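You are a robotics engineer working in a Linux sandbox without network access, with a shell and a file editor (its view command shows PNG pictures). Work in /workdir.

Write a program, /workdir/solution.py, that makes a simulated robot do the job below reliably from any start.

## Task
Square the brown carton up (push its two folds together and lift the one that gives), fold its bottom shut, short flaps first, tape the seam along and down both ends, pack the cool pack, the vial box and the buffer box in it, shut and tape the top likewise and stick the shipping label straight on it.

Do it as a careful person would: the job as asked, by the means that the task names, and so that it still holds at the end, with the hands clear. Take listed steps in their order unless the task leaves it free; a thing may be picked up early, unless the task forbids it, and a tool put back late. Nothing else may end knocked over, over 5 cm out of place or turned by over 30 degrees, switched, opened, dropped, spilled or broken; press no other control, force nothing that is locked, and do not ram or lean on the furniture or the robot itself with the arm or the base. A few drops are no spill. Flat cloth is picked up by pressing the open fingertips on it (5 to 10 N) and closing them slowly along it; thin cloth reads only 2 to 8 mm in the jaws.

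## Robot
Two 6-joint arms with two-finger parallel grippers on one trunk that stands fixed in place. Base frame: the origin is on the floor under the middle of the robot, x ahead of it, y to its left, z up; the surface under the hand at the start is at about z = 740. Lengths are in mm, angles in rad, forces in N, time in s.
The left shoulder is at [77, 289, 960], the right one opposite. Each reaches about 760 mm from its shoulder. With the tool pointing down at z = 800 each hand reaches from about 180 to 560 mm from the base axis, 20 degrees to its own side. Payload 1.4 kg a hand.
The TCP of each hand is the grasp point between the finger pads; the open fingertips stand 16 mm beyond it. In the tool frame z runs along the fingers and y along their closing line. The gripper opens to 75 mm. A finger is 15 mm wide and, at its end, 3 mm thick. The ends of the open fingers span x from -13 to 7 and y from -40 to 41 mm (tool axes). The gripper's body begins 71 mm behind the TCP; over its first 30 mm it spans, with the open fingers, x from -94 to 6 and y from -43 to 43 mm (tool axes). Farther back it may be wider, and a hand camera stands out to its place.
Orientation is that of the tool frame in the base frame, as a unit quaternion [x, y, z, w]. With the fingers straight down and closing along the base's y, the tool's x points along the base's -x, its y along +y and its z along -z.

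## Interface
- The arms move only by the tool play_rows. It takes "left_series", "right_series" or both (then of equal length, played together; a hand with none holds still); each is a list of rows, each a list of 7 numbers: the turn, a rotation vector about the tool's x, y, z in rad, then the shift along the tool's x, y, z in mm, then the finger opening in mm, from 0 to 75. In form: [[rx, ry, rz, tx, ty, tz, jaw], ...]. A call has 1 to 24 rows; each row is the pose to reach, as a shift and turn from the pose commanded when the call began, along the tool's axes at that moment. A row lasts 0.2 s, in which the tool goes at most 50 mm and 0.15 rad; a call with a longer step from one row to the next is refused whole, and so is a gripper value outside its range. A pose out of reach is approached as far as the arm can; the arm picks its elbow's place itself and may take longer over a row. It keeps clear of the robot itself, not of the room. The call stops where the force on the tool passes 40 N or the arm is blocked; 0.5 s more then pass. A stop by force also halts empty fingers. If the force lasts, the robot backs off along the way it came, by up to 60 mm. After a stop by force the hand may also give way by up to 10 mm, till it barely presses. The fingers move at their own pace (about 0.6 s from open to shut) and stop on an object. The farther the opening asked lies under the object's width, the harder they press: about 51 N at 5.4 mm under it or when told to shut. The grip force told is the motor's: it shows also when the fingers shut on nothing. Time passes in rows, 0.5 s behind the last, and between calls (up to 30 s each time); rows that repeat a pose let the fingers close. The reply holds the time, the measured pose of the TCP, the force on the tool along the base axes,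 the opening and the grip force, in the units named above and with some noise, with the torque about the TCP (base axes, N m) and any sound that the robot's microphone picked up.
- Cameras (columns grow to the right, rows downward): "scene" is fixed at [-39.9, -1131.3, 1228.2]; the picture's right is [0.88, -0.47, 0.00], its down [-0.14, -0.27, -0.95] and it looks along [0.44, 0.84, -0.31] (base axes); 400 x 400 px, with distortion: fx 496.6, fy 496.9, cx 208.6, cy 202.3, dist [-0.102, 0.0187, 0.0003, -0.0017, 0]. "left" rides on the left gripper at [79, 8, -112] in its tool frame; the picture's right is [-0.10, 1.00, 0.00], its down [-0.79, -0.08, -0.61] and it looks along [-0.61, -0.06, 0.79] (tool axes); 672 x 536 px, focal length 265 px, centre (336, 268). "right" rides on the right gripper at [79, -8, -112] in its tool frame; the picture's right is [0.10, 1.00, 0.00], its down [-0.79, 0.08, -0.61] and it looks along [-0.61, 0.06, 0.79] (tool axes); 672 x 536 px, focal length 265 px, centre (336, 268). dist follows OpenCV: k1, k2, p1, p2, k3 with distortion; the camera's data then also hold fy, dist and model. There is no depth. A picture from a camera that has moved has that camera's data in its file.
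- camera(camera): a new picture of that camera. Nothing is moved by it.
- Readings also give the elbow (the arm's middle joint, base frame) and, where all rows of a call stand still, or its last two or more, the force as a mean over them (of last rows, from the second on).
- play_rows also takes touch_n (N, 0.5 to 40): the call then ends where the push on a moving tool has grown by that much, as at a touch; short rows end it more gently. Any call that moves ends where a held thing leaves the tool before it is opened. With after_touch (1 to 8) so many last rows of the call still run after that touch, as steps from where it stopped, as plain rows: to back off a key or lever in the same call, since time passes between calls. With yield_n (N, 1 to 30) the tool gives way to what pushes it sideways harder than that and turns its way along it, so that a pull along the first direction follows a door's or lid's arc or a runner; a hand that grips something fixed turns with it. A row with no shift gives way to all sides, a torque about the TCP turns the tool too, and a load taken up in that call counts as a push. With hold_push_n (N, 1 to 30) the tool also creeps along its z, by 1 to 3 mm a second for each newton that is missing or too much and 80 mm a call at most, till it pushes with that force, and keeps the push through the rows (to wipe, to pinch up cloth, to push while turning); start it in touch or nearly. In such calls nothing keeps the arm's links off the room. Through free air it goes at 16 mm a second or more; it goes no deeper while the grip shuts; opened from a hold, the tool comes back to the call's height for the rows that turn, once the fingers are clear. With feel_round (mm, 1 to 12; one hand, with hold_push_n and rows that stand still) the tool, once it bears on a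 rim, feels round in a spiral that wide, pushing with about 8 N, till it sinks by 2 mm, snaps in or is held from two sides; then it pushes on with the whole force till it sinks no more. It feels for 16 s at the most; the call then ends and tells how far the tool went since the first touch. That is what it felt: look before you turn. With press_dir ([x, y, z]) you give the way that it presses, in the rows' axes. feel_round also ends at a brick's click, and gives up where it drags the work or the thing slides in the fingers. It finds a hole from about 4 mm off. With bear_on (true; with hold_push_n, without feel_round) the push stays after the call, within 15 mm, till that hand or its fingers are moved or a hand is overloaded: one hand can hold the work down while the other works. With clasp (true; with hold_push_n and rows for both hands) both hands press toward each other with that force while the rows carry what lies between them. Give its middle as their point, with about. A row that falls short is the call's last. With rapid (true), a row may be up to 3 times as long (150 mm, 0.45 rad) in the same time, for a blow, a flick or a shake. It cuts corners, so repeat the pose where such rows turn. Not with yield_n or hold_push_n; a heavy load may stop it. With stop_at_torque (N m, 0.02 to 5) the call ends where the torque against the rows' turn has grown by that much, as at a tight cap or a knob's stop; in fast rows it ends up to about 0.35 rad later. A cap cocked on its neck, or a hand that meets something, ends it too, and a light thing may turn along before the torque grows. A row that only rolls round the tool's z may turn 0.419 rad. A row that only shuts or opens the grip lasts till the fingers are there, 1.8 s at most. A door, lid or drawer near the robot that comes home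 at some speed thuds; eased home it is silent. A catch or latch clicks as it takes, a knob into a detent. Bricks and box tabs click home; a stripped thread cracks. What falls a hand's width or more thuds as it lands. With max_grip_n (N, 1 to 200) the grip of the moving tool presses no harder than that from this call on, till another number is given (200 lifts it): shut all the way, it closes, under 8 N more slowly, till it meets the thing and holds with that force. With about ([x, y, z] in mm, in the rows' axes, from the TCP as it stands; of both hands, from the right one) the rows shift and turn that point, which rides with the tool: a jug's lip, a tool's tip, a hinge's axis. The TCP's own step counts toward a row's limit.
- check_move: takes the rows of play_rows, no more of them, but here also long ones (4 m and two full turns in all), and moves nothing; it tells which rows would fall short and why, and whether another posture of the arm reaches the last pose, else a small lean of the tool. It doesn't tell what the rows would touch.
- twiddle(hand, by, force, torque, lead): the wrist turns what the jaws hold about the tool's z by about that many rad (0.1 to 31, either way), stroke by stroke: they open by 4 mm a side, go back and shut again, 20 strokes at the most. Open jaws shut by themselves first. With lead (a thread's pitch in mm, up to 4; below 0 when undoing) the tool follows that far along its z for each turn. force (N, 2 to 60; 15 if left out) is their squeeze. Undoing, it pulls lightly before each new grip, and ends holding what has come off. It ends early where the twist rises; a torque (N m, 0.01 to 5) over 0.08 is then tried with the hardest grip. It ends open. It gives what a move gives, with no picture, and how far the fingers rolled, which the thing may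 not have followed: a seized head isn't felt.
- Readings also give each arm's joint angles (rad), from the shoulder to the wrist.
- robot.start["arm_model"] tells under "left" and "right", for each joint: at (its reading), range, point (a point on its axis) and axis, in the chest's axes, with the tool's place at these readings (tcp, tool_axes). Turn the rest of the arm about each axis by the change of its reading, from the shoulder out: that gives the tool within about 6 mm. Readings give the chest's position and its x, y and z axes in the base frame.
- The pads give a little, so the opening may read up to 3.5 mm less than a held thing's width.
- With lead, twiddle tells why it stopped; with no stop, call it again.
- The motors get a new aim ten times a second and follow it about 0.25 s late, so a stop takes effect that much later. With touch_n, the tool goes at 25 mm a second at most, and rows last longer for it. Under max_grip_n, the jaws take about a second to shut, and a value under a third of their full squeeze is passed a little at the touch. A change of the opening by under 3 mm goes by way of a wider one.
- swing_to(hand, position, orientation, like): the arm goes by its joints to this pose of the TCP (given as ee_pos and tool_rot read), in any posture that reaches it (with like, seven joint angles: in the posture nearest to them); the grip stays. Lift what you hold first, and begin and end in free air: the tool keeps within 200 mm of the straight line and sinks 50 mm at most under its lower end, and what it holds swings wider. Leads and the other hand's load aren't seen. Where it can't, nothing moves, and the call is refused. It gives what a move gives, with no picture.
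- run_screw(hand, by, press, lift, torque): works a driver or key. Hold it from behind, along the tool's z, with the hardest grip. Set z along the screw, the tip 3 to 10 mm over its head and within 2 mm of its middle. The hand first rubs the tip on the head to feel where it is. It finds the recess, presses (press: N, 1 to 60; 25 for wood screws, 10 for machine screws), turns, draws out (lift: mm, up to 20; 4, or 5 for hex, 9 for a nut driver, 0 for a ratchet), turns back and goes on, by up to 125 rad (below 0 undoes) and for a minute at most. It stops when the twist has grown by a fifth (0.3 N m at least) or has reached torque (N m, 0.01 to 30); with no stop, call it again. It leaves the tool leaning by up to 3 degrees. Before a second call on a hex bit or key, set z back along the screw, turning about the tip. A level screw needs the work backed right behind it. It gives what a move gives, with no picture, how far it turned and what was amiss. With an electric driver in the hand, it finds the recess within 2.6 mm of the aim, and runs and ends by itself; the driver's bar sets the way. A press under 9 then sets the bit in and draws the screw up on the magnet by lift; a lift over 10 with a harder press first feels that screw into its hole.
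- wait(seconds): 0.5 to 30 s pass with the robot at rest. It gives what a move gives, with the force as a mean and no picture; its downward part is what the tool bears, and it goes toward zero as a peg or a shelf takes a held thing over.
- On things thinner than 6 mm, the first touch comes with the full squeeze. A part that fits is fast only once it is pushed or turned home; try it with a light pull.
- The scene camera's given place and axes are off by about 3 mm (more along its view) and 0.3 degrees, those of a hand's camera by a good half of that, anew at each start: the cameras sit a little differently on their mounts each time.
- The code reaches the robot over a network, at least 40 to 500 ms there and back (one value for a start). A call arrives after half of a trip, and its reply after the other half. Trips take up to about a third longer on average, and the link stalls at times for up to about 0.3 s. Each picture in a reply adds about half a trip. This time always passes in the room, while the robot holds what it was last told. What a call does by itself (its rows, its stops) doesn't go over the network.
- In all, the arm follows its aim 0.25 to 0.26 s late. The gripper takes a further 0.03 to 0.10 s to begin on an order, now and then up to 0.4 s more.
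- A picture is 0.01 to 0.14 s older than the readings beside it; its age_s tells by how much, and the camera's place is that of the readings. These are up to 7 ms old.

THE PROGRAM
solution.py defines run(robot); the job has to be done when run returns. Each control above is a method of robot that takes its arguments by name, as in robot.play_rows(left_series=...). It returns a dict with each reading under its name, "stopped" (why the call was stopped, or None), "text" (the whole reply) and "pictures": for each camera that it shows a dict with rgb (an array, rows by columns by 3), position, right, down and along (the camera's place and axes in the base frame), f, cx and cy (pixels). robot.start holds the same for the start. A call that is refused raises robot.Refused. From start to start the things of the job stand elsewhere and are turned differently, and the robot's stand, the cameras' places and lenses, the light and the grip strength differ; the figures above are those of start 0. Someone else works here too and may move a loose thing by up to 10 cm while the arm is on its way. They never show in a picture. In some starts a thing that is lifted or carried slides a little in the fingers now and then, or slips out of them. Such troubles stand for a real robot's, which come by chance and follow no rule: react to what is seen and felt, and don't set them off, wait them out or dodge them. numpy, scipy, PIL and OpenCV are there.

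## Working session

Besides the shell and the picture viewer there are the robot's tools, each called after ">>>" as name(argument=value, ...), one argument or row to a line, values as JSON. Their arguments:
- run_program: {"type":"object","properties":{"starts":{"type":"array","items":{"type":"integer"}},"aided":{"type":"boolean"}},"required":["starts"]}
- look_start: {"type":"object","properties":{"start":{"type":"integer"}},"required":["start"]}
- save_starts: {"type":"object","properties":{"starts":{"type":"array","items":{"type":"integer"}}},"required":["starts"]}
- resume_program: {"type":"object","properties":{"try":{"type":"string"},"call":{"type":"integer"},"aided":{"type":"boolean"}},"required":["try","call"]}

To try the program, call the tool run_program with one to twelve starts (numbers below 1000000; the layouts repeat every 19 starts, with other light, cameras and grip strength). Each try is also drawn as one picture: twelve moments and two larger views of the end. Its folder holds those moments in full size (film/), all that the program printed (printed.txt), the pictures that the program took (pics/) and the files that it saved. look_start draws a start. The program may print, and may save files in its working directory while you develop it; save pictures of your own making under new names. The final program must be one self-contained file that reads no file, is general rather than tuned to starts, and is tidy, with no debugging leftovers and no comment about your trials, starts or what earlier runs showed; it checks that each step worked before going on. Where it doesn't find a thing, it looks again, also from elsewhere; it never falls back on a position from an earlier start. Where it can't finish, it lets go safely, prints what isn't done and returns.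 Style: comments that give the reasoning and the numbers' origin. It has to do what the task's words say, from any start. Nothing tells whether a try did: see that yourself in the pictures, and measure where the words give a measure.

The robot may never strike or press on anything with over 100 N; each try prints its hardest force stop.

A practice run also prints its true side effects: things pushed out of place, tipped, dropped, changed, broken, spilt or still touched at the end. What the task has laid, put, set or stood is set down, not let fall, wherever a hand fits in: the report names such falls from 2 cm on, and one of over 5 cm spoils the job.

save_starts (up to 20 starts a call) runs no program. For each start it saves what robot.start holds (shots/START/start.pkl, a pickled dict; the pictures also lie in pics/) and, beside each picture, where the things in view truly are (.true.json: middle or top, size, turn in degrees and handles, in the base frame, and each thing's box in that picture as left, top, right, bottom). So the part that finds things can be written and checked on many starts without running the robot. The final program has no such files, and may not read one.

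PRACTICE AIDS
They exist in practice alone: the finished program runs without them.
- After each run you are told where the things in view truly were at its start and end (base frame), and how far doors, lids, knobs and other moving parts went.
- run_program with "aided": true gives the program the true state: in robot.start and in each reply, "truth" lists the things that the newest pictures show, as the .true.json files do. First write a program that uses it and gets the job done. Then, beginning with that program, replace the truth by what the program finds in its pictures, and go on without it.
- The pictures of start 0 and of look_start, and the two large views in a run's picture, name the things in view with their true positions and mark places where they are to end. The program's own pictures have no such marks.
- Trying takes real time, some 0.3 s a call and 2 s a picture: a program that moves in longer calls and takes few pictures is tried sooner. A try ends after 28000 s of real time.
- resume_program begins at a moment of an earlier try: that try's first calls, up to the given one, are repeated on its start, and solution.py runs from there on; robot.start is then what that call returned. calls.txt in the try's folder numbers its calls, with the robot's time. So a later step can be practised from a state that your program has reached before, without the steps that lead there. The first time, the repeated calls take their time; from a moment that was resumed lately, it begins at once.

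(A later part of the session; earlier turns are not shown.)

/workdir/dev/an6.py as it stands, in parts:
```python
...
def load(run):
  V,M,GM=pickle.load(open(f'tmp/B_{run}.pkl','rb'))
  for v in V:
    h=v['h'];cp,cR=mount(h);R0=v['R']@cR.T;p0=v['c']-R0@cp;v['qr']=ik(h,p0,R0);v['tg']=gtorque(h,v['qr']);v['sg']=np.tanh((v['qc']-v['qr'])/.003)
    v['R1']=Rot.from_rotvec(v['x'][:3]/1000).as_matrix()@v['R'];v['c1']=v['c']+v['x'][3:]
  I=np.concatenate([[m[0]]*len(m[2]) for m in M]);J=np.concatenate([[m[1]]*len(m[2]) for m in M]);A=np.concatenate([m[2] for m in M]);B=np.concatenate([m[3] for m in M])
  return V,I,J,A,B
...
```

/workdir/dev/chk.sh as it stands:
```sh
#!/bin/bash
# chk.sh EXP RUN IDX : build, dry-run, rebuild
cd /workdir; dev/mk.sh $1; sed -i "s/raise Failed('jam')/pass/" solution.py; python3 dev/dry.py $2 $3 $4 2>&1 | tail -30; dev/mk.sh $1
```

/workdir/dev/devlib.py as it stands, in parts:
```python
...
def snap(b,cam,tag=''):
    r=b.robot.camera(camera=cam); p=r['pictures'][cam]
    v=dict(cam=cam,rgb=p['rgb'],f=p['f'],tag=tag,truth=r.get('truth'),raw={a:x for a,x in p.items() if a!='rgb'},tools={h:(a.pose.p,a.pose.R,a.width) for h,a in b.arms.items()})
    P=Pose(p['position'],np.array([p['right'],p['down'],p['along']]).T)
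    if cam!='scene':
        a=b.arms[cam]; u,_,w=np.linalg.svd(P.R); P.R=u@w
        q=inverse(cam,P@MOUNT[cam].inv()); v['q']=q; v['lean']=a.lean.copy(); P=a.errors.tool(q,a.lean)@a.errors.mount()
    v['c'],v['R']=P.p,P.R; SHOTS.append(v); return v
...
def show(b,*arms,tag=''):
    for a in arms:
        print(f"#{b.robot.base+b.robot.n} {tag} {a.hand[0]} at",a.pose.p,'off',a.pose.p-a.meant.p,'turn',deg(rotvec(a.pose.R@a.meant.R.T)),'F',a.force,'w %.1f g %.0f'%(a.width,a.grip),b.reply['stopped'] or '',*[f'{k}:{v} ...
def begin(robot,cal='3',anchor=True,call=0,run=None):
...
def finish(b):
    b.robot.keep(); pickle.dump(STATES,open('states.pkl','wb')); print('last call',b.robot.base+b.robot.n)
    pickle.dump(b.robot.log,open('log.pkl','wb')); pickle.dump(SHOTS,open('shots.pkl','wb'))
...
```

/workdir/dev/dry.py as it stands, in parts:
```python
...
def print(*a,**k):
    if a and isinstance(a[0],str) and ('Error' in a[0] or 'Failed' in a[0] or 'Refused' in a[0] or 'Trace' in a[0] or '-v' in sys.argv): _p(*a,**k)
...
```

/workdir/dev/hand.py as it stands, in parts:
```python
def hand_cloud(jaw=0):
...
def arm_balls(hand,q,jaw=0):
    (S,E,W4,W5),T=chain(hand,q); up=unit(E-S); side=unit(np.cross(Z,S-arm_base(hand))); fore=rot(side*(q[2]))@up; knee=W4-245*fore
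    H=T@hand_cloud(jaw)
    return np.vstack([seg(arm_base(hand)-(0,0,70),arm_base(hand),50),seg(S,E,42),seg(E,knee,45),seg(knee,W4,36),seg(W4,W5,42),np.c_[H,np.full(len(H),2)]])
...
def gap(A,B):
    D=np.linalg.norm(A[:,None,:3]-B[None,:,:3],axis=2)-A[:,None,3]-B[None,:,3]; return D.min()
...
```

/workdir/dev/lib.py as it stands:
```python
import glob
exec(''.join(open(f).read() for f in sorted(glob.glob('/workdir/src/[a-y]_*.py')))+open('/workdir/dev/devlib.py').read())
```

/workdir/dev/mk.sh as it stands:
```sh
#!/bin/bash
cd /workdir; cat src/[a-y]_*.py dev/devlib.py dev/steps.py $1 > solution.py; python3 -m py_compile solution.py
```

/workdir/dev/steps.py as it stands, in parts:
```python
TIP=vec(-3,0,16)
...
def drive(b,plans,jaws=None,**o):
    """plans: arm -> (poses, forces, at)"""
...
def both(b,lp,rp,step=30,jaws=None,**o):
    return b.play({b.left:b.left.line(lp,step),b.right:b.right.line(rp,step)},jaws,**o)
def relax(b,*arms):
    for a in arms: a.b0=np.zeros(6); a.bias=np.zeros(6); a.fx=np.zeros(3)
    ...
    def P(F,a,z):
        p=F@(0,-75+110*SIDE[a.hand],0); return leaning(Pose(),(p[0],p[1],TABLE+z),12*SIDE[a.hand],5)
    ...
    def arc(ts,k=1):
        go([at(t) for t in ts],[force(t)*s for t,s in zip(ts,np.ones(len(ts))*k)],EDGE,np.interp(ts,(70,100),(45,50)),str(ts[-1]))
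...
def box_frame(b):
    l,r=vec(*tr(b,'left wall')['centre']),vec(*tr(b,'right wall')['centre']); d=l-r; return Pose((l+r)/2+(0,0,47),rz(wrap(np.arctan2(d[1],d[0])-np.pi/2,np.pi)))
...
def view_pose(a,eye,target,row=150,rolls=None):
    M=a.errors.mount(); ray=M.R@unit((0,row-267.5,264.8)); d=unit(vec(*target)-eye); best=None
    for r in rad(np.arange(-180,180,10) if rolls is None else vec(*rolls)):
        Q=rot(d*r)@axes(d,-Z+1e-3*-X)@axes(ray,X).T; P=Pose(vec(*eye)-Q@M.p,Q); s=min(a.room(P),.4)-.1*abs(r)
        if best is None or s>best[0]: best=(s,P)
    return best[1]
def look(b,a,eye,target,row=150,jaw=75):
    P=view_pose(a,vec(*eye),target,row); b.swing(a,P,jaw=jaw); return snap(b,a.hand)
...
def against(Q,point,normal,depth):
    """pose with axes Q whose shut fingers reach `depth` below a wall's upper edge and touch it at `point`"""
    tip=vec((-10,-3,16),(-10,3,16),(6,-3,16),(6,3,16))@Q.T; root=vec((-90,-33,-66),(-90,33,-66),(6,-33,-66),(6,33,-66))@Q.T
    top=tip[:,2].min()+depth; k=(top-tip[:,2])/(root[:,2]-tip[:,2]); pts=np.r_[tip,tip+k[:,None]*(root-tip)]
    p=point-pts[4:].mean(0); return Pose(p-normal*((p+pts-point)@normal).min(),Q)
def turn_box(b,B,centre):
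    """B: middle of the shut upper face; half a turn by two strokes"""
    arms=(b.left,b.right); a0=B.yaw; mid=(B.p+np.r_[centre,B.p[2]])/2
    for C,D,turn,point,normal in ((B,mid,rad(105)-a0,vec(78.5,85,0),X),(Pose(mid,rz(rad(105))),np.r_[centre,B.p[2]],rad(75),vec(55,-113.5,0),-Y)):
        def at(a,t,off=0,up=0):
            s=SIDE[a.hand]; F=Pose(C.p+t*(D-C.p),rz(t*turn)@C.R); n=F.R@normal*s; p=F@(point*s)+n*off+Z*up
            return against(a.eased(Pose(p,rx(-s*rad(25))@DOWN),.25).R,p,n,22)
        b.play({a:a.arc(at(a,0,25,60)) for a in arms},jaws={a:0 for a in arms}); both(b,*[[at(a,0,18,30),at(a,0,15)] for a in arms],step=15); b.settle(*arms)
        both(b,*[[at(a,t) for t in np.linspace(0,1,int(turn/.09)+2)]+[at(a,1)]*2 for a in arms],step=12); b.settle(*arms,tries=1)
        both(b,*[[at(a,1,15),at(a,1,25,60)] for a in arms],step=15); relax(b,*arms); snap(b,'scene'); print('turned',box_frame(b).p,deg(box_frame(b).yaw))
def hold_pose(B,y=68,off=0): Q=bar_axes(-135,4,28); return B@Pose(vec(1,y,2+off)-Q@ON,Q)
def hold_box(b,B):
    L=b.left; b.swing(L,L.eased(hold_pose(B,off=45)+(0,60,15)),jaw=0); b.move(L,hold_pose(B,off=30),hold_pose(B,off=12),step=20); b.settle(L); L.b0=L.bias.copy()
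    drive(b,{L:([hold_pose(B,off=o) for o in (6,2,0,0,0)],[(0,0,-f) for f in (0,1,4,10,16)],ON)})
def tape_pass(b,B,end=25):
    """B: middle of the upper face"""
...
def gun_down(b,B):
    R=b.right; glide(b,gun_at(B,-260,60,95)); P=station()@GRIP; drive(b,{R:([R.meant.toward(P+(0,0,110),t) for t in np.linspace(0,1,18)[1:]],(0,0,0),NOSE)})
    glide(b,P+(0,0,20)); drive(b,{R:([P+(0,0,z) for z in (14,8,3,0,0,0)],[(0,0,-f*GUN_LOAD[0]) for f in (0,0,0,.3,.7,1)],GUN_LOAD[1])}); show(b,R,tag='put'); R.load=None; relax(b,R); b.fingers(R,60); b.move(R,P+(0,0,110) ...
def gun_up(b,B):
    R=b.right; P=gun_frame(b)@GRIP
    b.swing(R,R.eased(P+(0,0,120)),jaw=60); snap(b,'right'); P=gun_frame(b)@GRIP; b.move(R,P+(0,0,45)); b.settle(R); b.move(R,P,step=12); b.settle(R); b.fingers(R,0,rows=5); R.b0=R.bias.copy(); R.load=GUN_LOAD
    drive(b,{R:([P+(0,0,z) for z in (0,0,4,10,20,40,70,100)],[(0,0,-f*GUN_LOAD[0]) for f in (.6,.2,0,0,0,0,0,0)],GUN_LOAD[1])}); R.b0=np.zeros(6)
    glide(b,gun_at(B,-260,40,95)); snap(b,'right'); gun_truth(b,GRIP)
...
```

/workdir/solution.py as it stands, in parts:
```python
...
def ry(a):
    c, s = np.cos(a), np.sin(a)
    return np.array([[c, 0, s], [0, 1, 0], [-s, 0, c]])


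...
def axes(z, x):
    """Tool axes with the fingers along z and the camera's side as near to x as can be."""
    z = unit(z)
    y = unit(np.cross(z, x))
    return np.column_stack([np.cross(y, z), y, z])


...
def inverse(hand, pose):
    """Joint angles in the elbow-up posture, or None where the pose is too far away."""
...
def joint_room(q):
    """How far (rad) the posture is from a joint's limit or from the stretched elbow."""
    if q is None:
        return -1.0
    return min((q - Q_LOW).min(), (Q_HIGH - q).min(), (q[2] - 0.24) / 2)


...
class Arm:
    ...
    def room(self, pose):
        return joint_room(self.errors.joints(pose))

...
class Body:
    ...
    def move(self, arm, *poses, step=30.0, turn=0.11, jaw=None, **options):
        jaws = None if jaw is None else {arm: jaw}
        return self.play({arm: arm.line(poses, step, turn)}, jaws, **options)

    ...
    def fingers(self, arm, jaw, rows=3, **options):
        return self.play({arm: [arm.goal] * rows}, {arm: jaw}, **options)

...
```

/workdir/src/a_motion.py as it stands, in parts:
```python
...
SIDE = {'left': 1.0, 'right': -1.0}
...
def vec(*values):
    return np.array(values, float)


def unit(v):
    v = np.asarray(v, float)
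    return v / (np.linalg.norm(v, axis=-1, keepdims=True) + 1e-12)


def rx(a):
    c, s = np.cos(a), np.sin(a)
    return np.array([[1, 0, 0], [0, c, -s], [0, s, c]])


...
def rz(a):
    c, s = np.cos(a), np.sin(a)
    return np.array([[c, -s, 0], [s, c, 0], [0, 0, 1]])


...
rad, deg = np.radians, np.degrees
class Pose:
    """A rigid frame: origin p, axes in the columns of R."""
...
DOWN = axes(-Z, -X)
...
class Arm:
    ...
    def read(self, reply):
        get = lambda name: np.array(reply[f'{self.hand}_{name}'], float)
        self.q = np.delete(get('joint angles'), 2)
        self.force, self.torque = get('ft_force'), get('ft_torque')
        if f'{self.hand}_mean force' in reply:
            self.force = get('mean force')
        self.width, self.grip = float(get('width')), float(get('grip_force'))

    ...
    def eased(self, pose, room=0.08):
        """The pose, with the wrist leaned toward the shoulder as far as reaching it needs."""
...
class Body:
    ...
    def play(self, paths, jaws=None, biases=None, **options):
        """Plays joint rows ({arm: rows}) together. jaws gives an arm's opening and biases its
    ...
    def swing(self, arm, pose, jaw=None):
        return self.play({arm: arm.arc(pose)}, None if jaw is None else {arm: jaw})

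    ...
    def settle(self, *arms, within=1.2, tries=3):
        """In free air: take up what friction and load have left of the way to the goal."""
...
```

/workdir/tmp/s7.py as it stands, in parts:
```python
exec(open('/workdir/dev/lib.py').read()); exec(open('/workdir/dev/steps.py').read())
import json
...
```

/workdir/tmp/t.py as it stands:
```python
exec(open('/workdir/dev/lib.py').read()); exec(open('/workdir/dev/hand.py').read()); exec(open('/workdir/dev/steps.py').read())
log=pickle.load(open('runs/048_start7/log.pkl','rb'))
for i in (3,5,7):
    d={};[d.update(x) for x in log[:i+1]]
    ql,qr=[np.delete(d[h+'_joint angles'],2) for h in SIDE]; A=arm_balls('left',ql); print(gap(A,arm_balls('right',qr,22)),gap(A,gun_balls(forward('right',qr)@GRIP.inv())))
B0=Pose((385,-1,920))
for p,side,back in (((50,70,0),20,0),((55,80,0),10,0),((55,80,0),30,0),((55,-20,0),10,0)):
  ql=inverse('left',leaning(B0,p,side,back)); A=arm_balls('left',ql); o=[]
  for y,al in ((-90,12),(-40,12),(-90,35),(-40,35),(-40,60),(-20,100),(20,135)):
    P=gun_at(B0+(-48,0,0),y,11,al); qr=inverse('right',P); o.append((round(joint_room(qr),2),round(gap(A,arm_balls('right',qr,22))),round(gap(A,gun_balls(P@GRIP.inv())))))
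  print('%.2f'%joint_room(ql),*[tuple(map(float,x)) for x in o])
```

View /workdir/runs/064_start7/film.png

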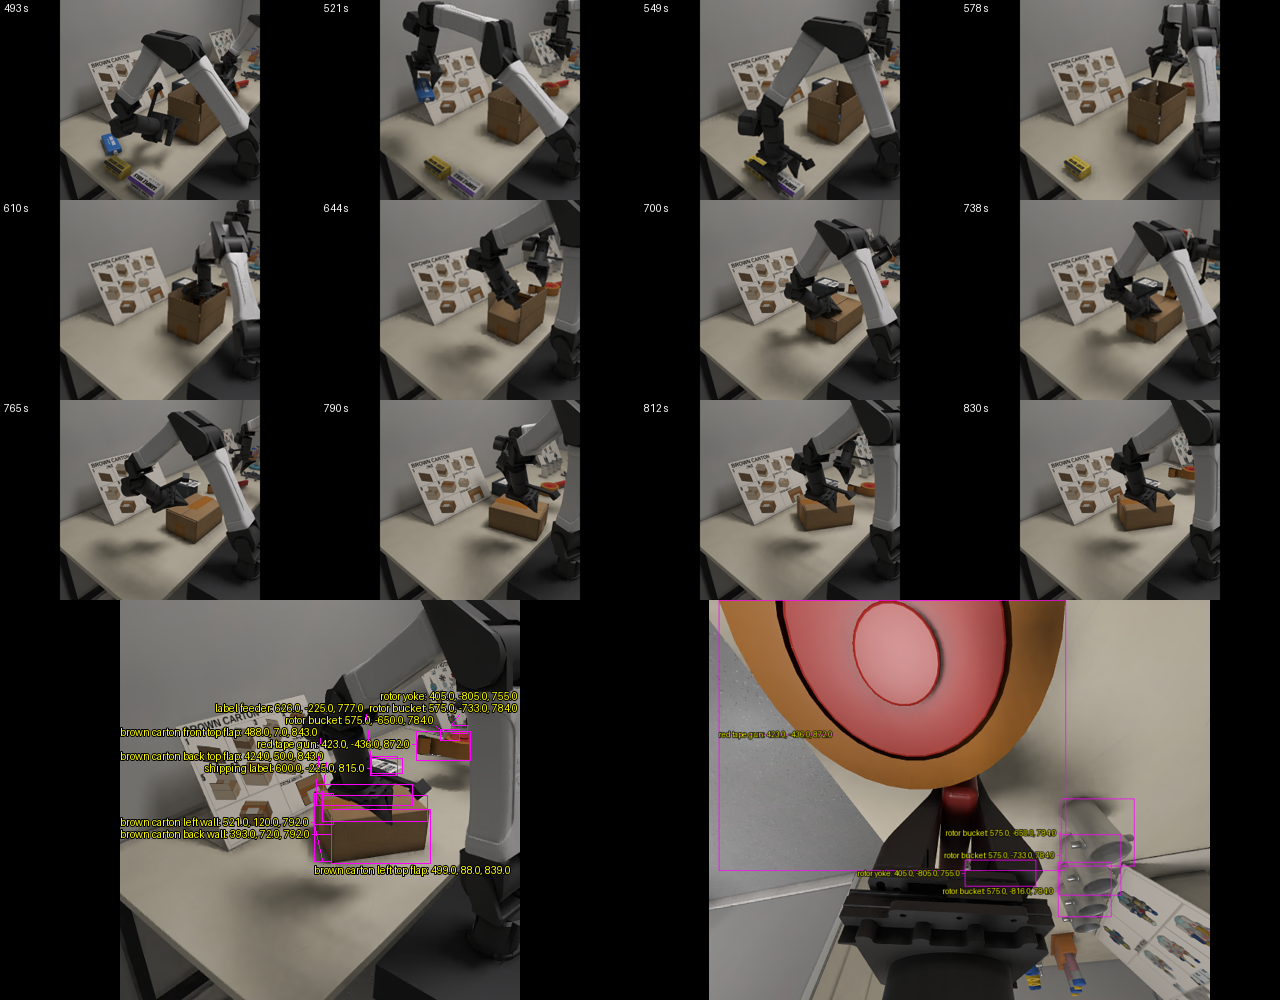

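```bash
cd /workdir; cat dev/log.py; python3 dev/log.py 064_start7 27 52 | cut -c1-230
```

```text
import sys,pickle
exec(open('/workdir/dev/lib.py').read())
log=pickle.load(open(f'/workdir/runs/{sys.argv[1]}/log.pkl','rb'))
a,c=int(sys.argv[2]),int(sys.argv[3])
T={}
for i,d in enumerate(log):
    for t in d.get('truth') or []: T[t['name']]=t
    if a<=i<=c:
        w=T.get('brown carton left wall',{}).get('now'); k=T.get('brown carton',{})
        print(i,d['call'][0][:5],'t%.0f'%d.get('t',0),*[f"{h[0]} {np.array(d[h+'_ee_pos'])} F{np.array(d[h+'_ft_force'])} w{d[h+'_width']:.0f}" for h in SIDE if h+'_ee_pos' in d],w,k.get('centre'),k.get('yaw'),k.get('tilt'),d.get('stopped') or '')
27 play_ t764 l [347.6 182.2 918.9] F[ 0.   0.1 -1.7] w0 r [ 419.7 -489.2  879.7] F[-0.8  0.9 -2.1] w60 89.2 [309.0, 43.0, 792.0] 89.0 90 
28 camer t0 89.2 [309.0, 43.0, 792.0] 89.0 90 
29 camer t0 89.2 [309.0, 43.0, 792.0] 89.0 90 
30 play_ t769 l [428.6 155.5 903.4] F[-7.2  0.7  0.2] w0 r [ 414.2 -206.6  898.7] F[ 5.  -0.1 -0.4] w0 89.2 [309.0, 43.0, 792.0] 89.0 90 
31 play_ t772 l [499.9 115.7 901. ] F[ 2.3 -0.9  1.1] w0 r [232.8 -25.2 908.1] F[3.8 2.9 1. ] w0 89.2 [309.0, 43.0, 792.0] 89.0 90 
32 play_ t774 l [485.4 116.1 838.1] F[ 3.9 -0.3  1.7] w0 r [241.6 -26.3 846.8] F[-1.5 -1.3  2.2] w0 89.2 [309.0, 43.0, 792.0] 89.0 90 
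33 play_ t776 l [485.1 117.1 837.8] F[ 8.4 -0.5 -0.7] w0 r [245.8 -22.4 848. ] F[-2.6 -1.5 -0.2] w0 89.2 [309.0, 43.0, 792.0] 89.0 90 
34 play_ t777 l [484.7 115.4 839.1] F[ 5.9 -0.6 -1.2] w0 r [242.2 -25.9 846.2] F[ 2.7  2.6 -0.9] w0 89.2 [309.0, 43.0, 792.0] 89.0 90 
35 play_ t778 l [488.2 116.4 843. ] F[ 0.5 -0.2 -2. ] w0 r [244.4 -24.9 849. ] F[-0.7  0.5 -2.3] w0 89.2 [309.0, 43.0, 792.0] 89.0 90 
36 play_ t782 l [345.8 158.3 840.1] F[ 4.1  0.1 -0.8] w0 r [348.5 -79.6 846.7] F[-5.5 -0.1  0.2] w0 89.2 [304.0, -21.0, 792.0] 139.0 90 
37 play_ t786 l [264.2  93.2 842. ] F[ 3.8  0.9 -0.3] w0 r [478.4 -34.1 846.8] F[-6.6 -3.9 -0.5] w0 89.2 [391.0, -46.0, 792.0] -170.0 90 
38 play_ t788 l [263.4  90.  842.1] F[-3.7  2.6  0.8] w0 r [480.5 -32.2 847. ] F[-5.4 -2.7  0.8] w0 89.2 [393.0, -46.0, 792.0] -169.0 90 
39 play_ t790 l [260.3 112.5 901.7] F[ 0.4 -1.6 -2.6] w0 r [484.1 -52.3 903.3] F[-5.3 -1.1 -4.1] w0 89.2 [393.0, -46.0, 792.0] -169.0 90 
40 camer t0 89.2 [393.0, -46.0, 792.0] -169.0 90 
41 play_ t794 l [514.4 118.6 901.8] F[-12.8   2.4  -2.5] w0 r [227.7 -49.  906.5] F[5.4 2.4 0.7] w0 89.2 [393.0, -46.0, 792.0] -169.0 90 
42 play_ t796 l [502.4 115.1 837.1] F[-5.7  1.3  1. ] w0 r [234.6 -47.3 845.6] F[-0.6  0.8  1.7] w0 89.2 [393.0, -46.0, 792.0] -169.0 90 
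43 play_ t797 l [503.8 114.9 842.4] F[ 0.1  0.5 -0.6] w0 r [240.7 -44.3 847.5] F[-3.2 -1.7 -0.8] w0 89.2 [393.0, -46.0, 792.0] -169.0 90 
44 play_ t798 l [502.5 114.7 836.8] F[ 6.4 -2.3 -0.4] w0 r [234.2 -46.5 847.3] F[ 3.4  1.  -0.8] w0 89.2 [393.0, -46.0, 792.0] -169.0 90 
45 play_ t800 l [506.9 116.5 845.5] F[10.8 -1.8 -0.4] w0 r [240.4 -43.8 849.2] F[-3.3 -2.3  1.1] w0 89.2 [393.0, -46.0, 792.0] -169.0 90 
46 play_ t804 l [406.6 163.3 838.4] F[ 5.5 -0.8 -0.4] w0 r [ 329.3 -101.8  845.7] F[-5.8 -0.6  1.1] w0 89.2 [452.0, -54.0, 792.0] -147.0 90 
47 play_ t808 l [320.3 141.1 840.5] F[ 4.3 -1.2 -1.6] w0 r [423.9 -99.6 846. ] F[-6.  -2.3  0.4] w0 89.2 [519.0, -15.0, 792.0] -126.0 90 
48 play_ t809 l [318.  139.  839.9] F[ 2.8  0.3 -0.9] w0 r [423.8 -97.9 846.3] F[ 3.7 -0.2  2.2] w0 89.2 [519.0, -15.0, 792.0] -125.0 90 
49 play_ t811 l [319.9 164.6 899.9] F[-0.5 -0.6 -2.6] w0 r [ 432.9 -124.8  902.4] F[ 0.8  0.2 -2.3] w0 89.2 [519.0, -15.0, 792.0] -125.0 90 
50 camer t0 89.2 [519.0, -15.0, 792.0] -125.0 90 
51 play_ t817 l [320.4 165.  900.1] F[ 0.6 -0.6 -1.6] w0 r [ 418.9 -484.1  888.7] F[ 1.5 -0.9 -1.1] w60 89.2 [519.0, -15.0, 792.0] -125.0 90 
52 camer t0 89.2 [519.0, -15.0, 792.0] -125.0 90 
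```

```bash
cd /workdir; python3 - <<'E'
s=open('dev/steps.py').read()
i=s.index('def turn_box'); j=s.index('def hold_pose')
s=s[:i]+'''def steer(b,B,G,point,normal,turn,squeeze=4.5):
    """B, G: middle of the shut upper face now and then; the left tip holds `point`, the right one the opposite point"""
    arms=(b.left,b.right)
    def frame(t): return Pose(B.p+t*(G-B.p),rz(t*turn)@B.R)
    def at(a,t,off=0,up=0):
        s=SIDE[a.hand]; F=frame(t); n=F.R@normal*s; p=F@(point*s)+n*off+Z*up
        return against(a.eased(Pose(p,rx(-s*rad(25))@DOWN),.25).R,p,n,24)
    def go(seq): return drive(b,{a:([at(a,t,off) for t,off,f in seq],[-f*SIDE[a.hand]*unit(frame(t).R@(unit(point)+normal)) for t,off,f in seq],TIP) for a in arms})
    b.play({a:a.arc(at(a,0,25,60)) for a in arms},jaws={a:0 for a in arms}); both(b,*[[at(a,0,18,30),at(a,0,15)] for a in arms],step=15); b.settle(*arms,within=2,tries=2)
    for a in arms: a.b0=a.bias.copy()
    go([(0,8,0),(0,3,0),(0,0,1),(0,0,3),(0,0,squeeze)]+[(t,0,squeeze) for t in np.linspace(0,1,int(abs(turn)/.075)+6)]+[(1,0,squeeze)]*2); show(b,*arms)
    go([(1,0,2),(1,2,0),(1,8,0),(1,15,0)]); relax(b,*arms); both(b,*[[at(a,1,25,60)] for a in arms],step=20); snap(b,'scene'); print('turned',box_frame(b).p,deg(box_frame(b).yaw))
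def turn_box(b,B,centre):
    G=np.r_[centre,B.p[2]]
    steer(b,B,G,vec(78.5,50,0),X,rad(120)-B.yaw)
    C=box_frame(b)+(0,0,7); yaw=C.yaw%np.pi
    steer(b,Pose(C.p,rz(yaw)),G,vec(25,-113.5,0),-Y,np.pi-yaw)
'''+s[j:]
open('dev/steps.py','w').write(s)
E
cat > dev/e34.py <<'E'
def run(robot):
    b=begin(robot,'7',call=388,run='064_start7');L,R=b.left,b.right
    try:
        snap(b,'scene'); turn_box(b,box_frame(b)+(0,0,7),(385,25)); print('call',b.robot.base+b.robot.n)
        B=box_frame(b)+(-4,0,7); gun_up(b,B); hold_box(b,B); snap(b,'left'); tape_pass(b,B); gun_down(b,B); print('call',b.robot.base+b.robot.n)
        look(b,R,(330,-330,960),(385,-93,820)); look(b,L,(330,370,960),(385,133,820)); look(b,L,(330,60,1080),(385,20,846)); b.swing(L,Pose((300,330,1000),DOWN))
        look(b,R,(420,-330,1000),(600,-225,815)); look(b,R,(430,-235,900),(570,-225,815))
    except Exception as e: print(repr(e))
    finish(b)
E
dev/chk.sh dev/e34.py 064_start7 28
```

```text
dry ok, t=133
```

>>> resume_program(
  try="064_start7",
  call=388,
  aided=true,
)

```text
start 7: the program ran to its end; ended at 907 s after 69 calls; force stops 0; side effects: none; picture: runs/065_start7/film.png
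truly, at the start (base frame, mm): brown carton middle [415.0, 75.0, 742.0], turned -90.0 degrees; cool pack middle [554.0, 380.0, 752.0], turned 157.0 degrees; brown carton inside top [370.0, 75.0, 818.0], turned -90.0 degrees; vial box middle [370.0, 260.0, 760.0], turned -2.0 degrees; buffer box middle [502.0, 255.0, 758.0], turned -47.0 degrees; shipping label middle [600.0, -225.0, 815.0], turned -90.0 degrees; brown carton back bottom flap middle [326.0, -75.0, 751.0], turned to 0.0 degrees (shut 90.0, open 0.0); brown carton left bottom flap middle [330.0, 110.0, 748.0], turned to 0.0 degrees (shut 90.0, open 0.0); brown carton back wall middle [415.0, -75.0, 751.0], turned to 178.0 degrees (shut 90.0, open 0.0); brown carton front bottom flap middle [326.0, 75.0, 742.0], turned to 0.0 degrees (shut 90.0, open 0.0); brown carton left wall middle [415.0, 110.0, 748.0], turned to 2.0 degrees (shut 90.0, open 0.0); brown carton back top flap middle [504.0, -75.0, 751.0], turned to 0.0 degrees (shut 90.0, open 0.0); brown carton left top flap middle [500.0, 110.0, 748.0], turned to 0.0 degrees (shut 90.0, open 0.0); brown carton front top flap middle [504.0, 75.0, 742.0], turned to 0.0 degrees (shut 90.0, open 0.0); red tape gun middle [439.0, -351.0, 769.0], turned 10.0 degrees; label feeder middle [626.0, -225.0, 777.0], turned -90.0 degrees
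truly, at the end (base frame, mm): brown carton middle [454.0, 32.0, 792.0], turned -88.0 degrees; shipping label middle [600.0, -225.0, 815.0], turned -90.0 degrees; label feeder middle [626.0, -225.0, 777.0], turned -90.0 degrees; brown carton right wall middle [382.0, -84.0, 792.0], turned to 89.2 degrees (shut 90.0, open 0.0); brown carton right top flap middle [380.0, -45.0, 839.0], turned to 90.0 degrees (shut 90.0, open 0.0); red tape gun middle [417.0, -436.0, 769.0], turned 69.0 degrees; brown carton left top flap middle [375.0, 102.0, 839.0], turned to 90.0 degrees (shut 90.0, open 0.0); brown carton left wall middle [373.0, 140.0, 792.0], turned to 89.2 degrees (shut 90.0, open 0.0); brown carton front top flap middle [416.0, 31.0, 843.0], turned to 90.3 degrees (shut 90.0, open 0.0); brown carton back top flap middle [339.0, 26.0, 843.0], turned to 90.2 degrees (shut 90.0, open 0.0); leaflet middle [759.0, 70.0, 873.0], turned -90.0 degrees; brown carton back wall middle [301.0, 24.0, 792.0], turned to 90.8 degrees (shut 90.0, open 0.0); rotor bucket middle [575.0, -650.0, 784.0], turned -95.0 degrees
truly, parts that move: brown carton back bottom flap turns from 90 (shut) to 0 (open) degrees: 0 at the start, 0 to 0 on the way, 0 at the end; brown carton left bottom flap turns from 90 (shut) to 0 (open) degrees: 0 at the start, 0 to 0 on the way, 0 at the end; brown carton back wall turns from 90 (shut) to 0 (open) degrees: 178 at the start, 90.8 to 178 on the way, 90.8 at the end; brown carton front bottom flap turns from 90 (shut) to 0 (open) degrees: 0 at the start, 0 to 0 on the way, 0 at the end; brown carton left wall turns from 90 (shut) to 0 (open) degrees: 2 at the start, 2 to 89.2 on the way, 89.2 at the end; brown carton back top flap turns from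 90 (shut) to 0 (open) degrees: 0 at the start, 0 to 90.3 on the way, 90.2 at the end; brown carton left top flap turns from 90 (shut) to 0 (open) degrees: 0 at the start, 0 to 90 on the way, 90 at the end; brown carton front top flap turns from 90 (shut) to 0 (open) degrees: 0 at the start, 0 to 90.3 on the way, 90.3 at the end
#395  l at [292.2  74.9 843.3] off [14.3 -3.8  5.5] turn [-1.4 -3.   0.8] F [ 4.1  0.6 -0.7] w 0.0 g 42 
#395  r at [451.1 -24.4 840.7] off [-13.5   8.2   3. ] turn [1.4 2.2 1.1] F [-7.6 -4.7 -0.1] w 0.1 g 38 
turned [379.  30. 839.] -47.17474411461005
#403  l at [348.1 147.4 838.1] off [ 3.  -0.6  0.3] turn [-0.1 -0.   0.2] F [ 5.2  3.3 -1.4] w 0.0 g 41 
#403  r at [387.  -91.9 841. ] off [-8.1  6.2  3.3] turn [0.7 1.3 0.8] F [-6.  -3.5  0.5] w 0.1 g 39 
turned [377.5  28.  839. ] 2.3008250148093388
call 406
gun 86.0 91 [ 2.4 -0.   6.4] [1.5 0.4 6.1]
ready [   0.4 -137.7  -50.1]
wall None rip, rip, rip [   0.3 -104.6    7.5] [377.5  28.  839. ] 22.0
top rip, rip [ -0.1 -43.7   9. ] [377.5  28.  839. ]
top rip, rip [-0.6 25.6  8.5] [377.5  28.  839. ]
off snap [377.5  28.  839. ] [90.0, 89.9, 90.3, 90.2]
#441 put r at [ 420.7 -478.9  767.7] off [ 2.3  0.3 -0.2] turn [ 0.2 -1.  -0.3] F [ 1.3 -1.   0.4] w 21.9 g 57 
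[2.1 1.5 0. ] 69.0
call 444
last call 457
```

```bash
cd /workdir; ls runs/065_start7/pics | grep png | tail -8; cat dev/mont.py; python3 dev/mont.py tmp/m.png 3 -0.8 $(ls runs/065_start7/pics/*.png | tail -5)
```

```text
479_right.png
486_left.png
504_right.png
507_right.png
509_left.png
513_left.png
516_right.png
518_right.png
import sys
from PIL import Image, ImageDraw
import os
def mont(files,out,cols=3,scale=1.0,rot=False):
    ims=[Image.open(f).convert('RGB') for f in files]
    if rot: ims=[im.rotate(180) if 'scene' not in f else im for im,f in zip(ims,files)]
    w=int(max(i.width for i in ims)*scale);h=int(max(i.height for i in ims)*scale)
    rows=(len(ims)+cols-1)//cols
    W=Image.new('RGB',(w*cols,h*rows))
    for k,(im,f) in enumerate(zip(ims,files)):
        s=min(w/im.width,h/im.height)
        im=im.resize((int(im.width*s),int(im.height*s)),Image.LANCZOS)
        ImageDraw.Draw(im).text((4,4),os.path.basename(f),fill=(255,255,0))
        W.paste(im,((k%cols)*w,(k//cols)*h))
    W.save(out)
if __name__=='__main__':
    a=sys.argv[1:]
    mont(a[3:],a[0],int(a[1]),abs(float(a[2])),float(a[2])<0)
```

View /workdir/tmp/m.png

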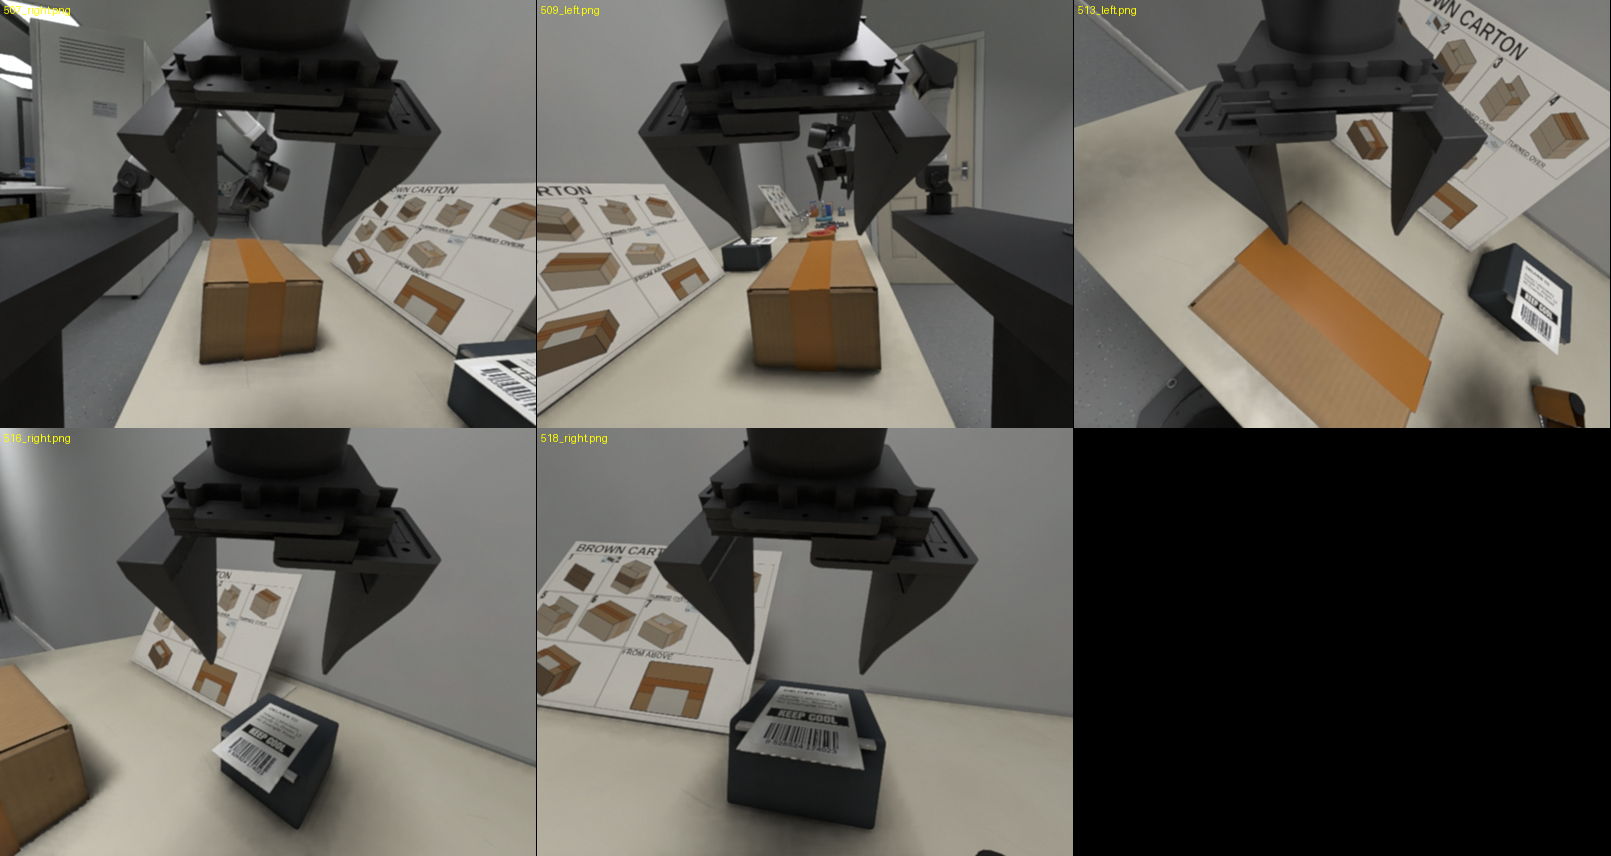

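```bash
cd /workdir; python3 - <<'E'
from PIL import Image
im=Image.open('runs/065_start7/pics/518_right.png').rotate(180)
a=im.crop((40,190,250,380)).resize((840,760),Image.LANCZOS); c=im.crop((230,300,450,500)).resize((836,760),Image.LANCZOS)
W=Image.new('RGB',(1676,760)); W.paste(a,(0,0)); W.paste(c,(840,0)); W.save('tmp/m.png')
import pickle
S=pickle.load(open('runs/065_start7/shots.pkl','rb'))
for t in S[-1]['truth']:
    if 'label' in t['name']: print(t)
E
```

```text
{'name': 'shipping label', 'centre': [600.0, -225.0, 815.0], 'size': [76.0, 114.0, 0.0], 'yaw': -90.0, 'tilt': 0, 'foot_top_z': [814.0, 816.0]}
{'name': 'label feeder', 'centre': [626.0, -225.0, 777.0], 'size': [120.0, 118.0, 75.0], 'yaw': -90.0, 'tilt': 0, 'foot_top_z': [740.0, 815.0]}
```

View /workdir/tmp/m.png

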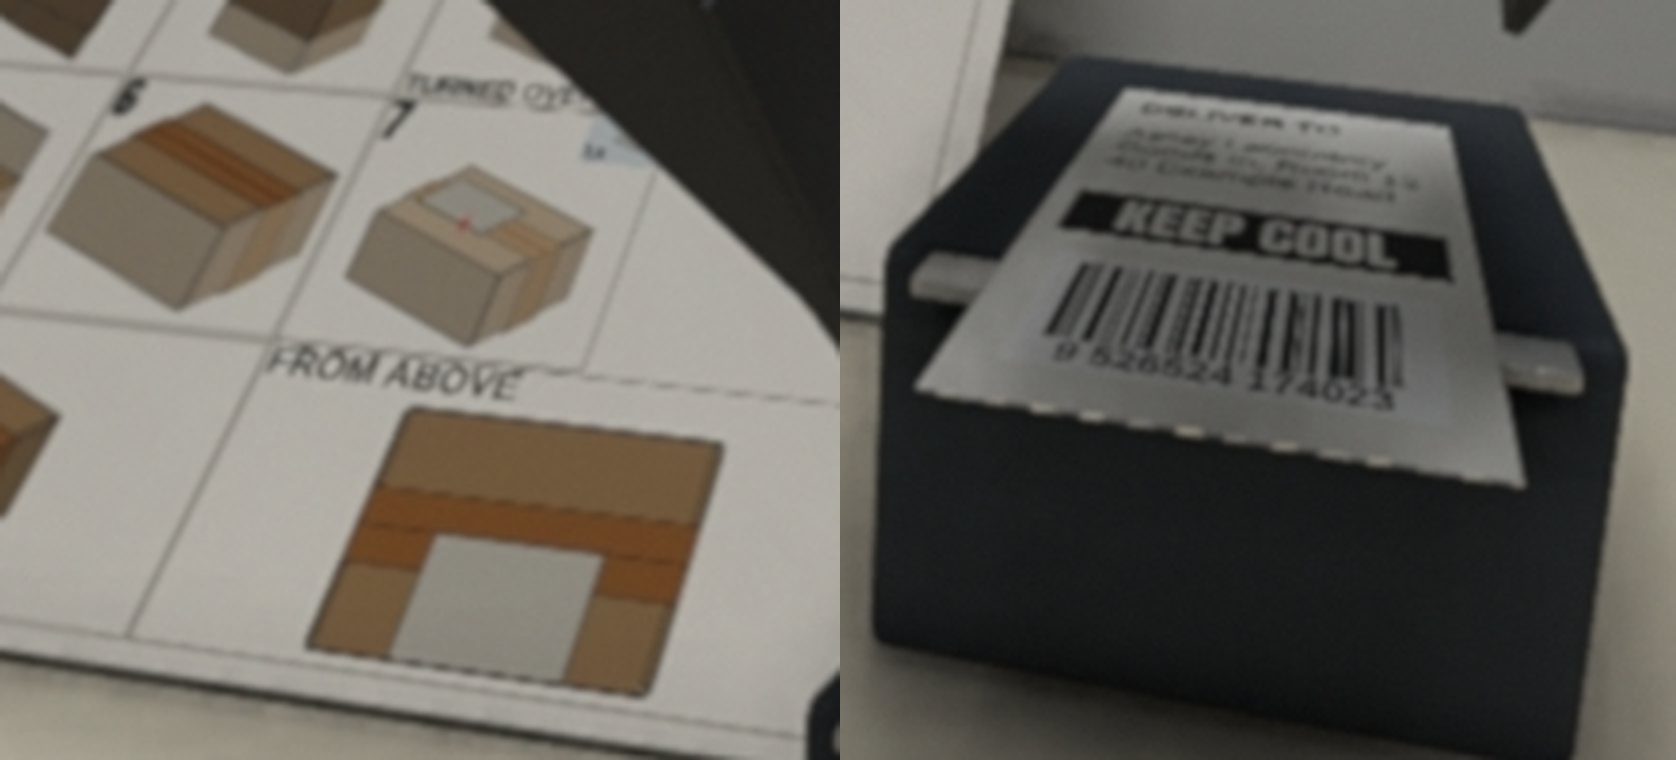

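```bash
cd /workdir; cat >> dev/steps.py <<'E'
def label_frame(b):
    t=b.robot.truth['shipping label']; return Pose(t['centre'],rz(rad(t['yaw']+90)))
PAD=vec(-3,0,16)
def pinch(F,p,pitch):
    Q=ry(rad(pitch))@axes(X,Y); return F@Pose(vec(*p)-Q@PAD,Q)
def peel(b,pitch=35,depth=15):
    R=b.right; F=label_frame(b); g=vec(-57+depth,0,0); back=ry(rad(pitch))@-X
    b.swing(R,pinch(F,g+back*70+(0,0,20),pitch),jaw=36); b.move(R,pinch(F,g+back*35,pitch),step=15); b.settle(R); snap(b,'right')
    b.move(R,pinch(F,g+(-12,0,3),pitch),pinch(F,g,pitch),step=8); b.settle(R); snap(b,'right'); snap(b,'left'); b.fingers(R,0,rows=5); show(b,R,tag='pinched'); snap(b,'right'); snap(b,'left')
    for s in (30,60,90,130):
        b.move(R,pinch(F,g+s*vec(.23,0,.64),pitch),step=5); show(b,R,tag=str(s)); snap(b,'left'); t=b.robot.truth['shipping label']; print(t['centre'],t['yaw'],t['tilt'],t['foot_top_z'],b.robot.truth['label feeder']['centre'])
    b.move(R,pinch(F,g+(-40,0,140),pitch),step=15); snap(b,'right'); snap(b,'left'); t=b.robot.truth['shipping label']; print(t['centre'],t['yaw'],t['tilt'],t['foot_top_z'])
E
cat > dev/e35.py <<'E'
def run(robot):
    b=begin(robot,'7',call=457,run='065_start7');L,R=b.left,b.right
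    try:
        b.swing(R,Pose((380,-330,1000),DOWN))
        look(b,L,(520,20,930),(570,-225,850),row=130)
        peel(b)
    except Exception as e: print(repr(e))
    finish(b)
E
dev/chk.sh dev/e35.py 065_start7 69; cat >> /tmp/t.py <<'E'
E
python3 - <<'E'
exec(open('/workdir/solution.py').read()); exec(open('/workdir/dev/hand.py').read())
class A: pass
import pickle
log=pickle.load(open('/workdir/runs/065_start7/log.pkl','rb'))
L=Arm('left',log[0]); P=view_pose(L,vec(520,20,930),(570,-225,850),130); print(P.p,P.R,L.room(P))
F=Pose((600,-225,815)); 
for p in ((-42,0,0),(-82,0,140),(-12,0,83)):
    Q=pinch(F,p,35); print(joint_room(inverse('right',Q)),gap(arm_balls('left',inverse('left',P),75),arm_balls('right',inverse('right',Q),36)))
E
```

```text
dry ok, t=36
[ 532.  -116.4  945.3] [[ 0.1  1.   0.2]
 [ 0.5  0.2 -0.9]
 [-0.9  0.2 -0.5]] 0.4511475996120805
0.4323302679380161 29.499448771485923
0.4251078031327673 4.539685844477724
0.4367486917319203 -2.7442591770121827
```

```bash
cd /workdir; sed -i 's/(520,20,930),(570,-225,850)/(540,105,940),(570,-225,850)/' dev/e35.py; dev/chk.sh dev/e35.py 065_start7 69; python3 - <<'E'
exec(open('/workdir/solution.py').read()); exec(open('/workdir/dev/hand.py').read())
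import pickle
log=pickle.load(open('/workdir/runs/065_start7/log.pkl','rb'))
L=Arm('left',log[0]); P=view_pose(L,vec(540,105,940),(570,-225,850),130); print(P.p,L.room(P),(P@hand_cloud(75)).min(0))
F=Pose((600,-225,815)); 
for p in ((-42,0,0),(-82,0,140),(-12,0,83)):
    Q=pinch(F,p,35); print(joint_room(inverse('right',Q)),gap(arm_balls('left',inverse('left',P),75),arm_balls('right',inverse('right',Q),36)))
E
```

```text
dry ok, t=35
[546.8 -30.7 963.1] 0.4269171208414949 [471.7 -53.6 910.7]
0.4323302679380161 88.61763403014776
0.4251078031327673 95.72866169130623
0.4367486917319203 60.42047218645796
```

>>> resume_program(
  try="065_start7",
  call=457,
  aided=true,
)

```text
start 7: the program ran to its end; ended at 947 s after 28 calls; force stops 0; side effects: sh label is still touched; picture: runs/066_start7/film.png
truly, at the start (base frame, mm): brown carton middle [415.0, 75.0, 742.0], turned -90.0 degrees; cool pack middle [554.0, 380.0, 752.0], turned 157.0 degrees; brown carton inside top [370.0, 75.0, 818.0], turned -90.0 degrees; vial box middle [370.0, 260.0, 760.0], turned -2.0 degrees; buffer box middle [502.0, 255.0, 758.0], turned -47.0 degrees; shipping label middle [600.0, -225.0, 815.0], turned -90.0 degrees; brown carton back bottom flap middle [326.0, -75.0, 751.0], turned to 0.0 degrees (shut 90.0, open 0.0); brown carton left bottom flap middle [330.0, 110.0, 748.0], turned to 0.0 degrees (shut 90.0, open 0.0); brown carton back wall middle [415.0, -75.0, 751.0], turned to 178.0 degrees (shut 90.0, open 0.0); brown carton front bottom flap middle [326.0, 75.0, 742.0], turned to 0.0 degrees (shut 90.0, open 0.0); brown carton left wall middle [415.0, 110.0, 748.0], turned to 2.0 degrees (shut 90.0, open 0.0); brown carton back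 top flap middle [504.0, -75.0, 751.0], turned to 0.0 degrees (shut 90.0, open 0.0); brown carton left top flap middle [500.0, 110.0, 748.0], turned to 0.0 degrees (shut 90.0, open 0.0); brown carton front top flap middle [504.0, 75.0, 742.0], turned to 0.0 degrees (shut 90.0, open 0.0); red tape gun middle [439.0, -351.0, 769.0], turned 10.0 degrees; label feeder middle [626.0, -225.0, 777.0], turned -90.0 degrees
truly, at the end (base frame, mm): brown carton middle [454.0, 32.0, 792.0], turned -88.0 degrees; shipping label middle [547.0, -227.0, 922.0], turned -91.0 degrees; brown carton front top flap middle [416.0, 31.0, 843.0], turned to 90.3 degrees (shut 90.0, open 0.0); label feeder middle [626.0, -225.0, 777.0], turned -90.0 degrees; brown carton right wall middle [382.0, -84.0, 792.0], turned to 89.2 degrees (shut 90.0, open 0.0); brown carton back top flap middle [339.0, 26.0, 843.0], turned to 90.2 degrees (shut 90.0, open 0.0); brown carton left top flap middle [375.0, 102.0, 839.0], turned to 90.0 degrees (shut 90.0, open 0.0); leaflet middle [759.0, 70.0, 873.0], turned -90.0 degrees; red tape gun middle [423.0, -434.0, 769.0], turned 70.0 degrees; brown carton left wall middle [373.0, 140.0, 792.0], turned to 89.2 degrees (shut 90.0, open 0.0); brown carton back wall middle [301.0, 24.0, 792.0], turned to 90.8 degrees (shut 90.0, open 0.0)
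truly, parts that move: brown carton back bottom flap turns from 90 (shut) to 0 (open) degrees: 0 at the start, 0 to 0 on the way, 0 at the end; brown carton left bottom flap turns from 90 (shut) to 0 (open) degrees: 0 at the start, 0 to 0 on the way, 0 at the end; brown carton back wall turns from 90 (shut) to 0 (open) degrees: 178 at the start, 90.8 to 178 on the way, 90.8 at the end; brown carton front bottom flap turns from 90 (shut) to 0 (open) degrees: 0 at the start, 0 to 0 on the way, 0 at the end; brown carton left wall turns from 90 (shut) to 0 (open) degrees: 2 at the start, 2 to 89.2 on the way, 89.2 at the end; brown carton back top flap turns from 90 (shut) to 0 (open) degrees: 0 at the start, 0 to 90.3 on the way, 90.2 at the end; brown carton left top flap turns from 90 (shut) to 0 (open) degrees: 0 at the start, 0 to 90 on the way, 90 at the end; brown carton front top flap turns from 90 (shut) to 0 (open) degrees: 0 at the start, 0 to 90.3 on the way, 90.3 at the end
#472 pinched r at [ 547.4 -219.3  837.5] off [ 2.6  2.7 13.5] turn [ 0.6 -1.7  0.7] F [-4.8 -0.8  2.6] w 0.1 g 57 
#475 30 r at [ 551.7 -218.4  843.3] off [0.  3.6 0.1] turn [0.5 0.1 0.7] F [ 1.2  0.  -2.5] w 0.1 g 57 
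[608.0, -225.0, 828.0] -91.0 5 [815.0, 840.0] [626.0, -225.0, 777.0]
#477 60 r at [ 559.  -218.8  862.7] off [0.4 3.2 0.3] turn [ 0.5 -0.   0.7] F [-0.2 -0.6 -2.5] w 0.1 g 57 
[613.0, -224.0, 838.0] -91.0 23 [815.0, 860.0] [626.0, -225.0, 777.0]
#479 90 r at [ 566.3 -218.4  882.5] off [0.8 3.6 0.9] turn [0.4 0.  0.6] F [ 0.  0. -2.] w 0.1 g 57 
[615.0, -224.0, 848.0] -91.0 36 [815.0, 880.0] [626.0, -225.0, 777.0]
#481 130 r at [ 574.1 -217.7  908.6] off [-0.6  4.4  1.4] turn [ 0.4 -0.1  0.6] F [ 0.4 -0.1 -3.5] w 0.1 g 57 
[617.0, -223.0, 867.0] -91.0 47 [827.0, 906.0] [626.0, -225.0, 777.0]
[547.0, -227.0, 922.0] -91.0 47 [882.0, 962.0]
last call 485
```

```bash
cd /workdir; python3 dev/mont.py tmp/m.png 4 -0.6 $(ls runs/066_start7/pics/*.png | tail -12)
```

```text
(no output)
```

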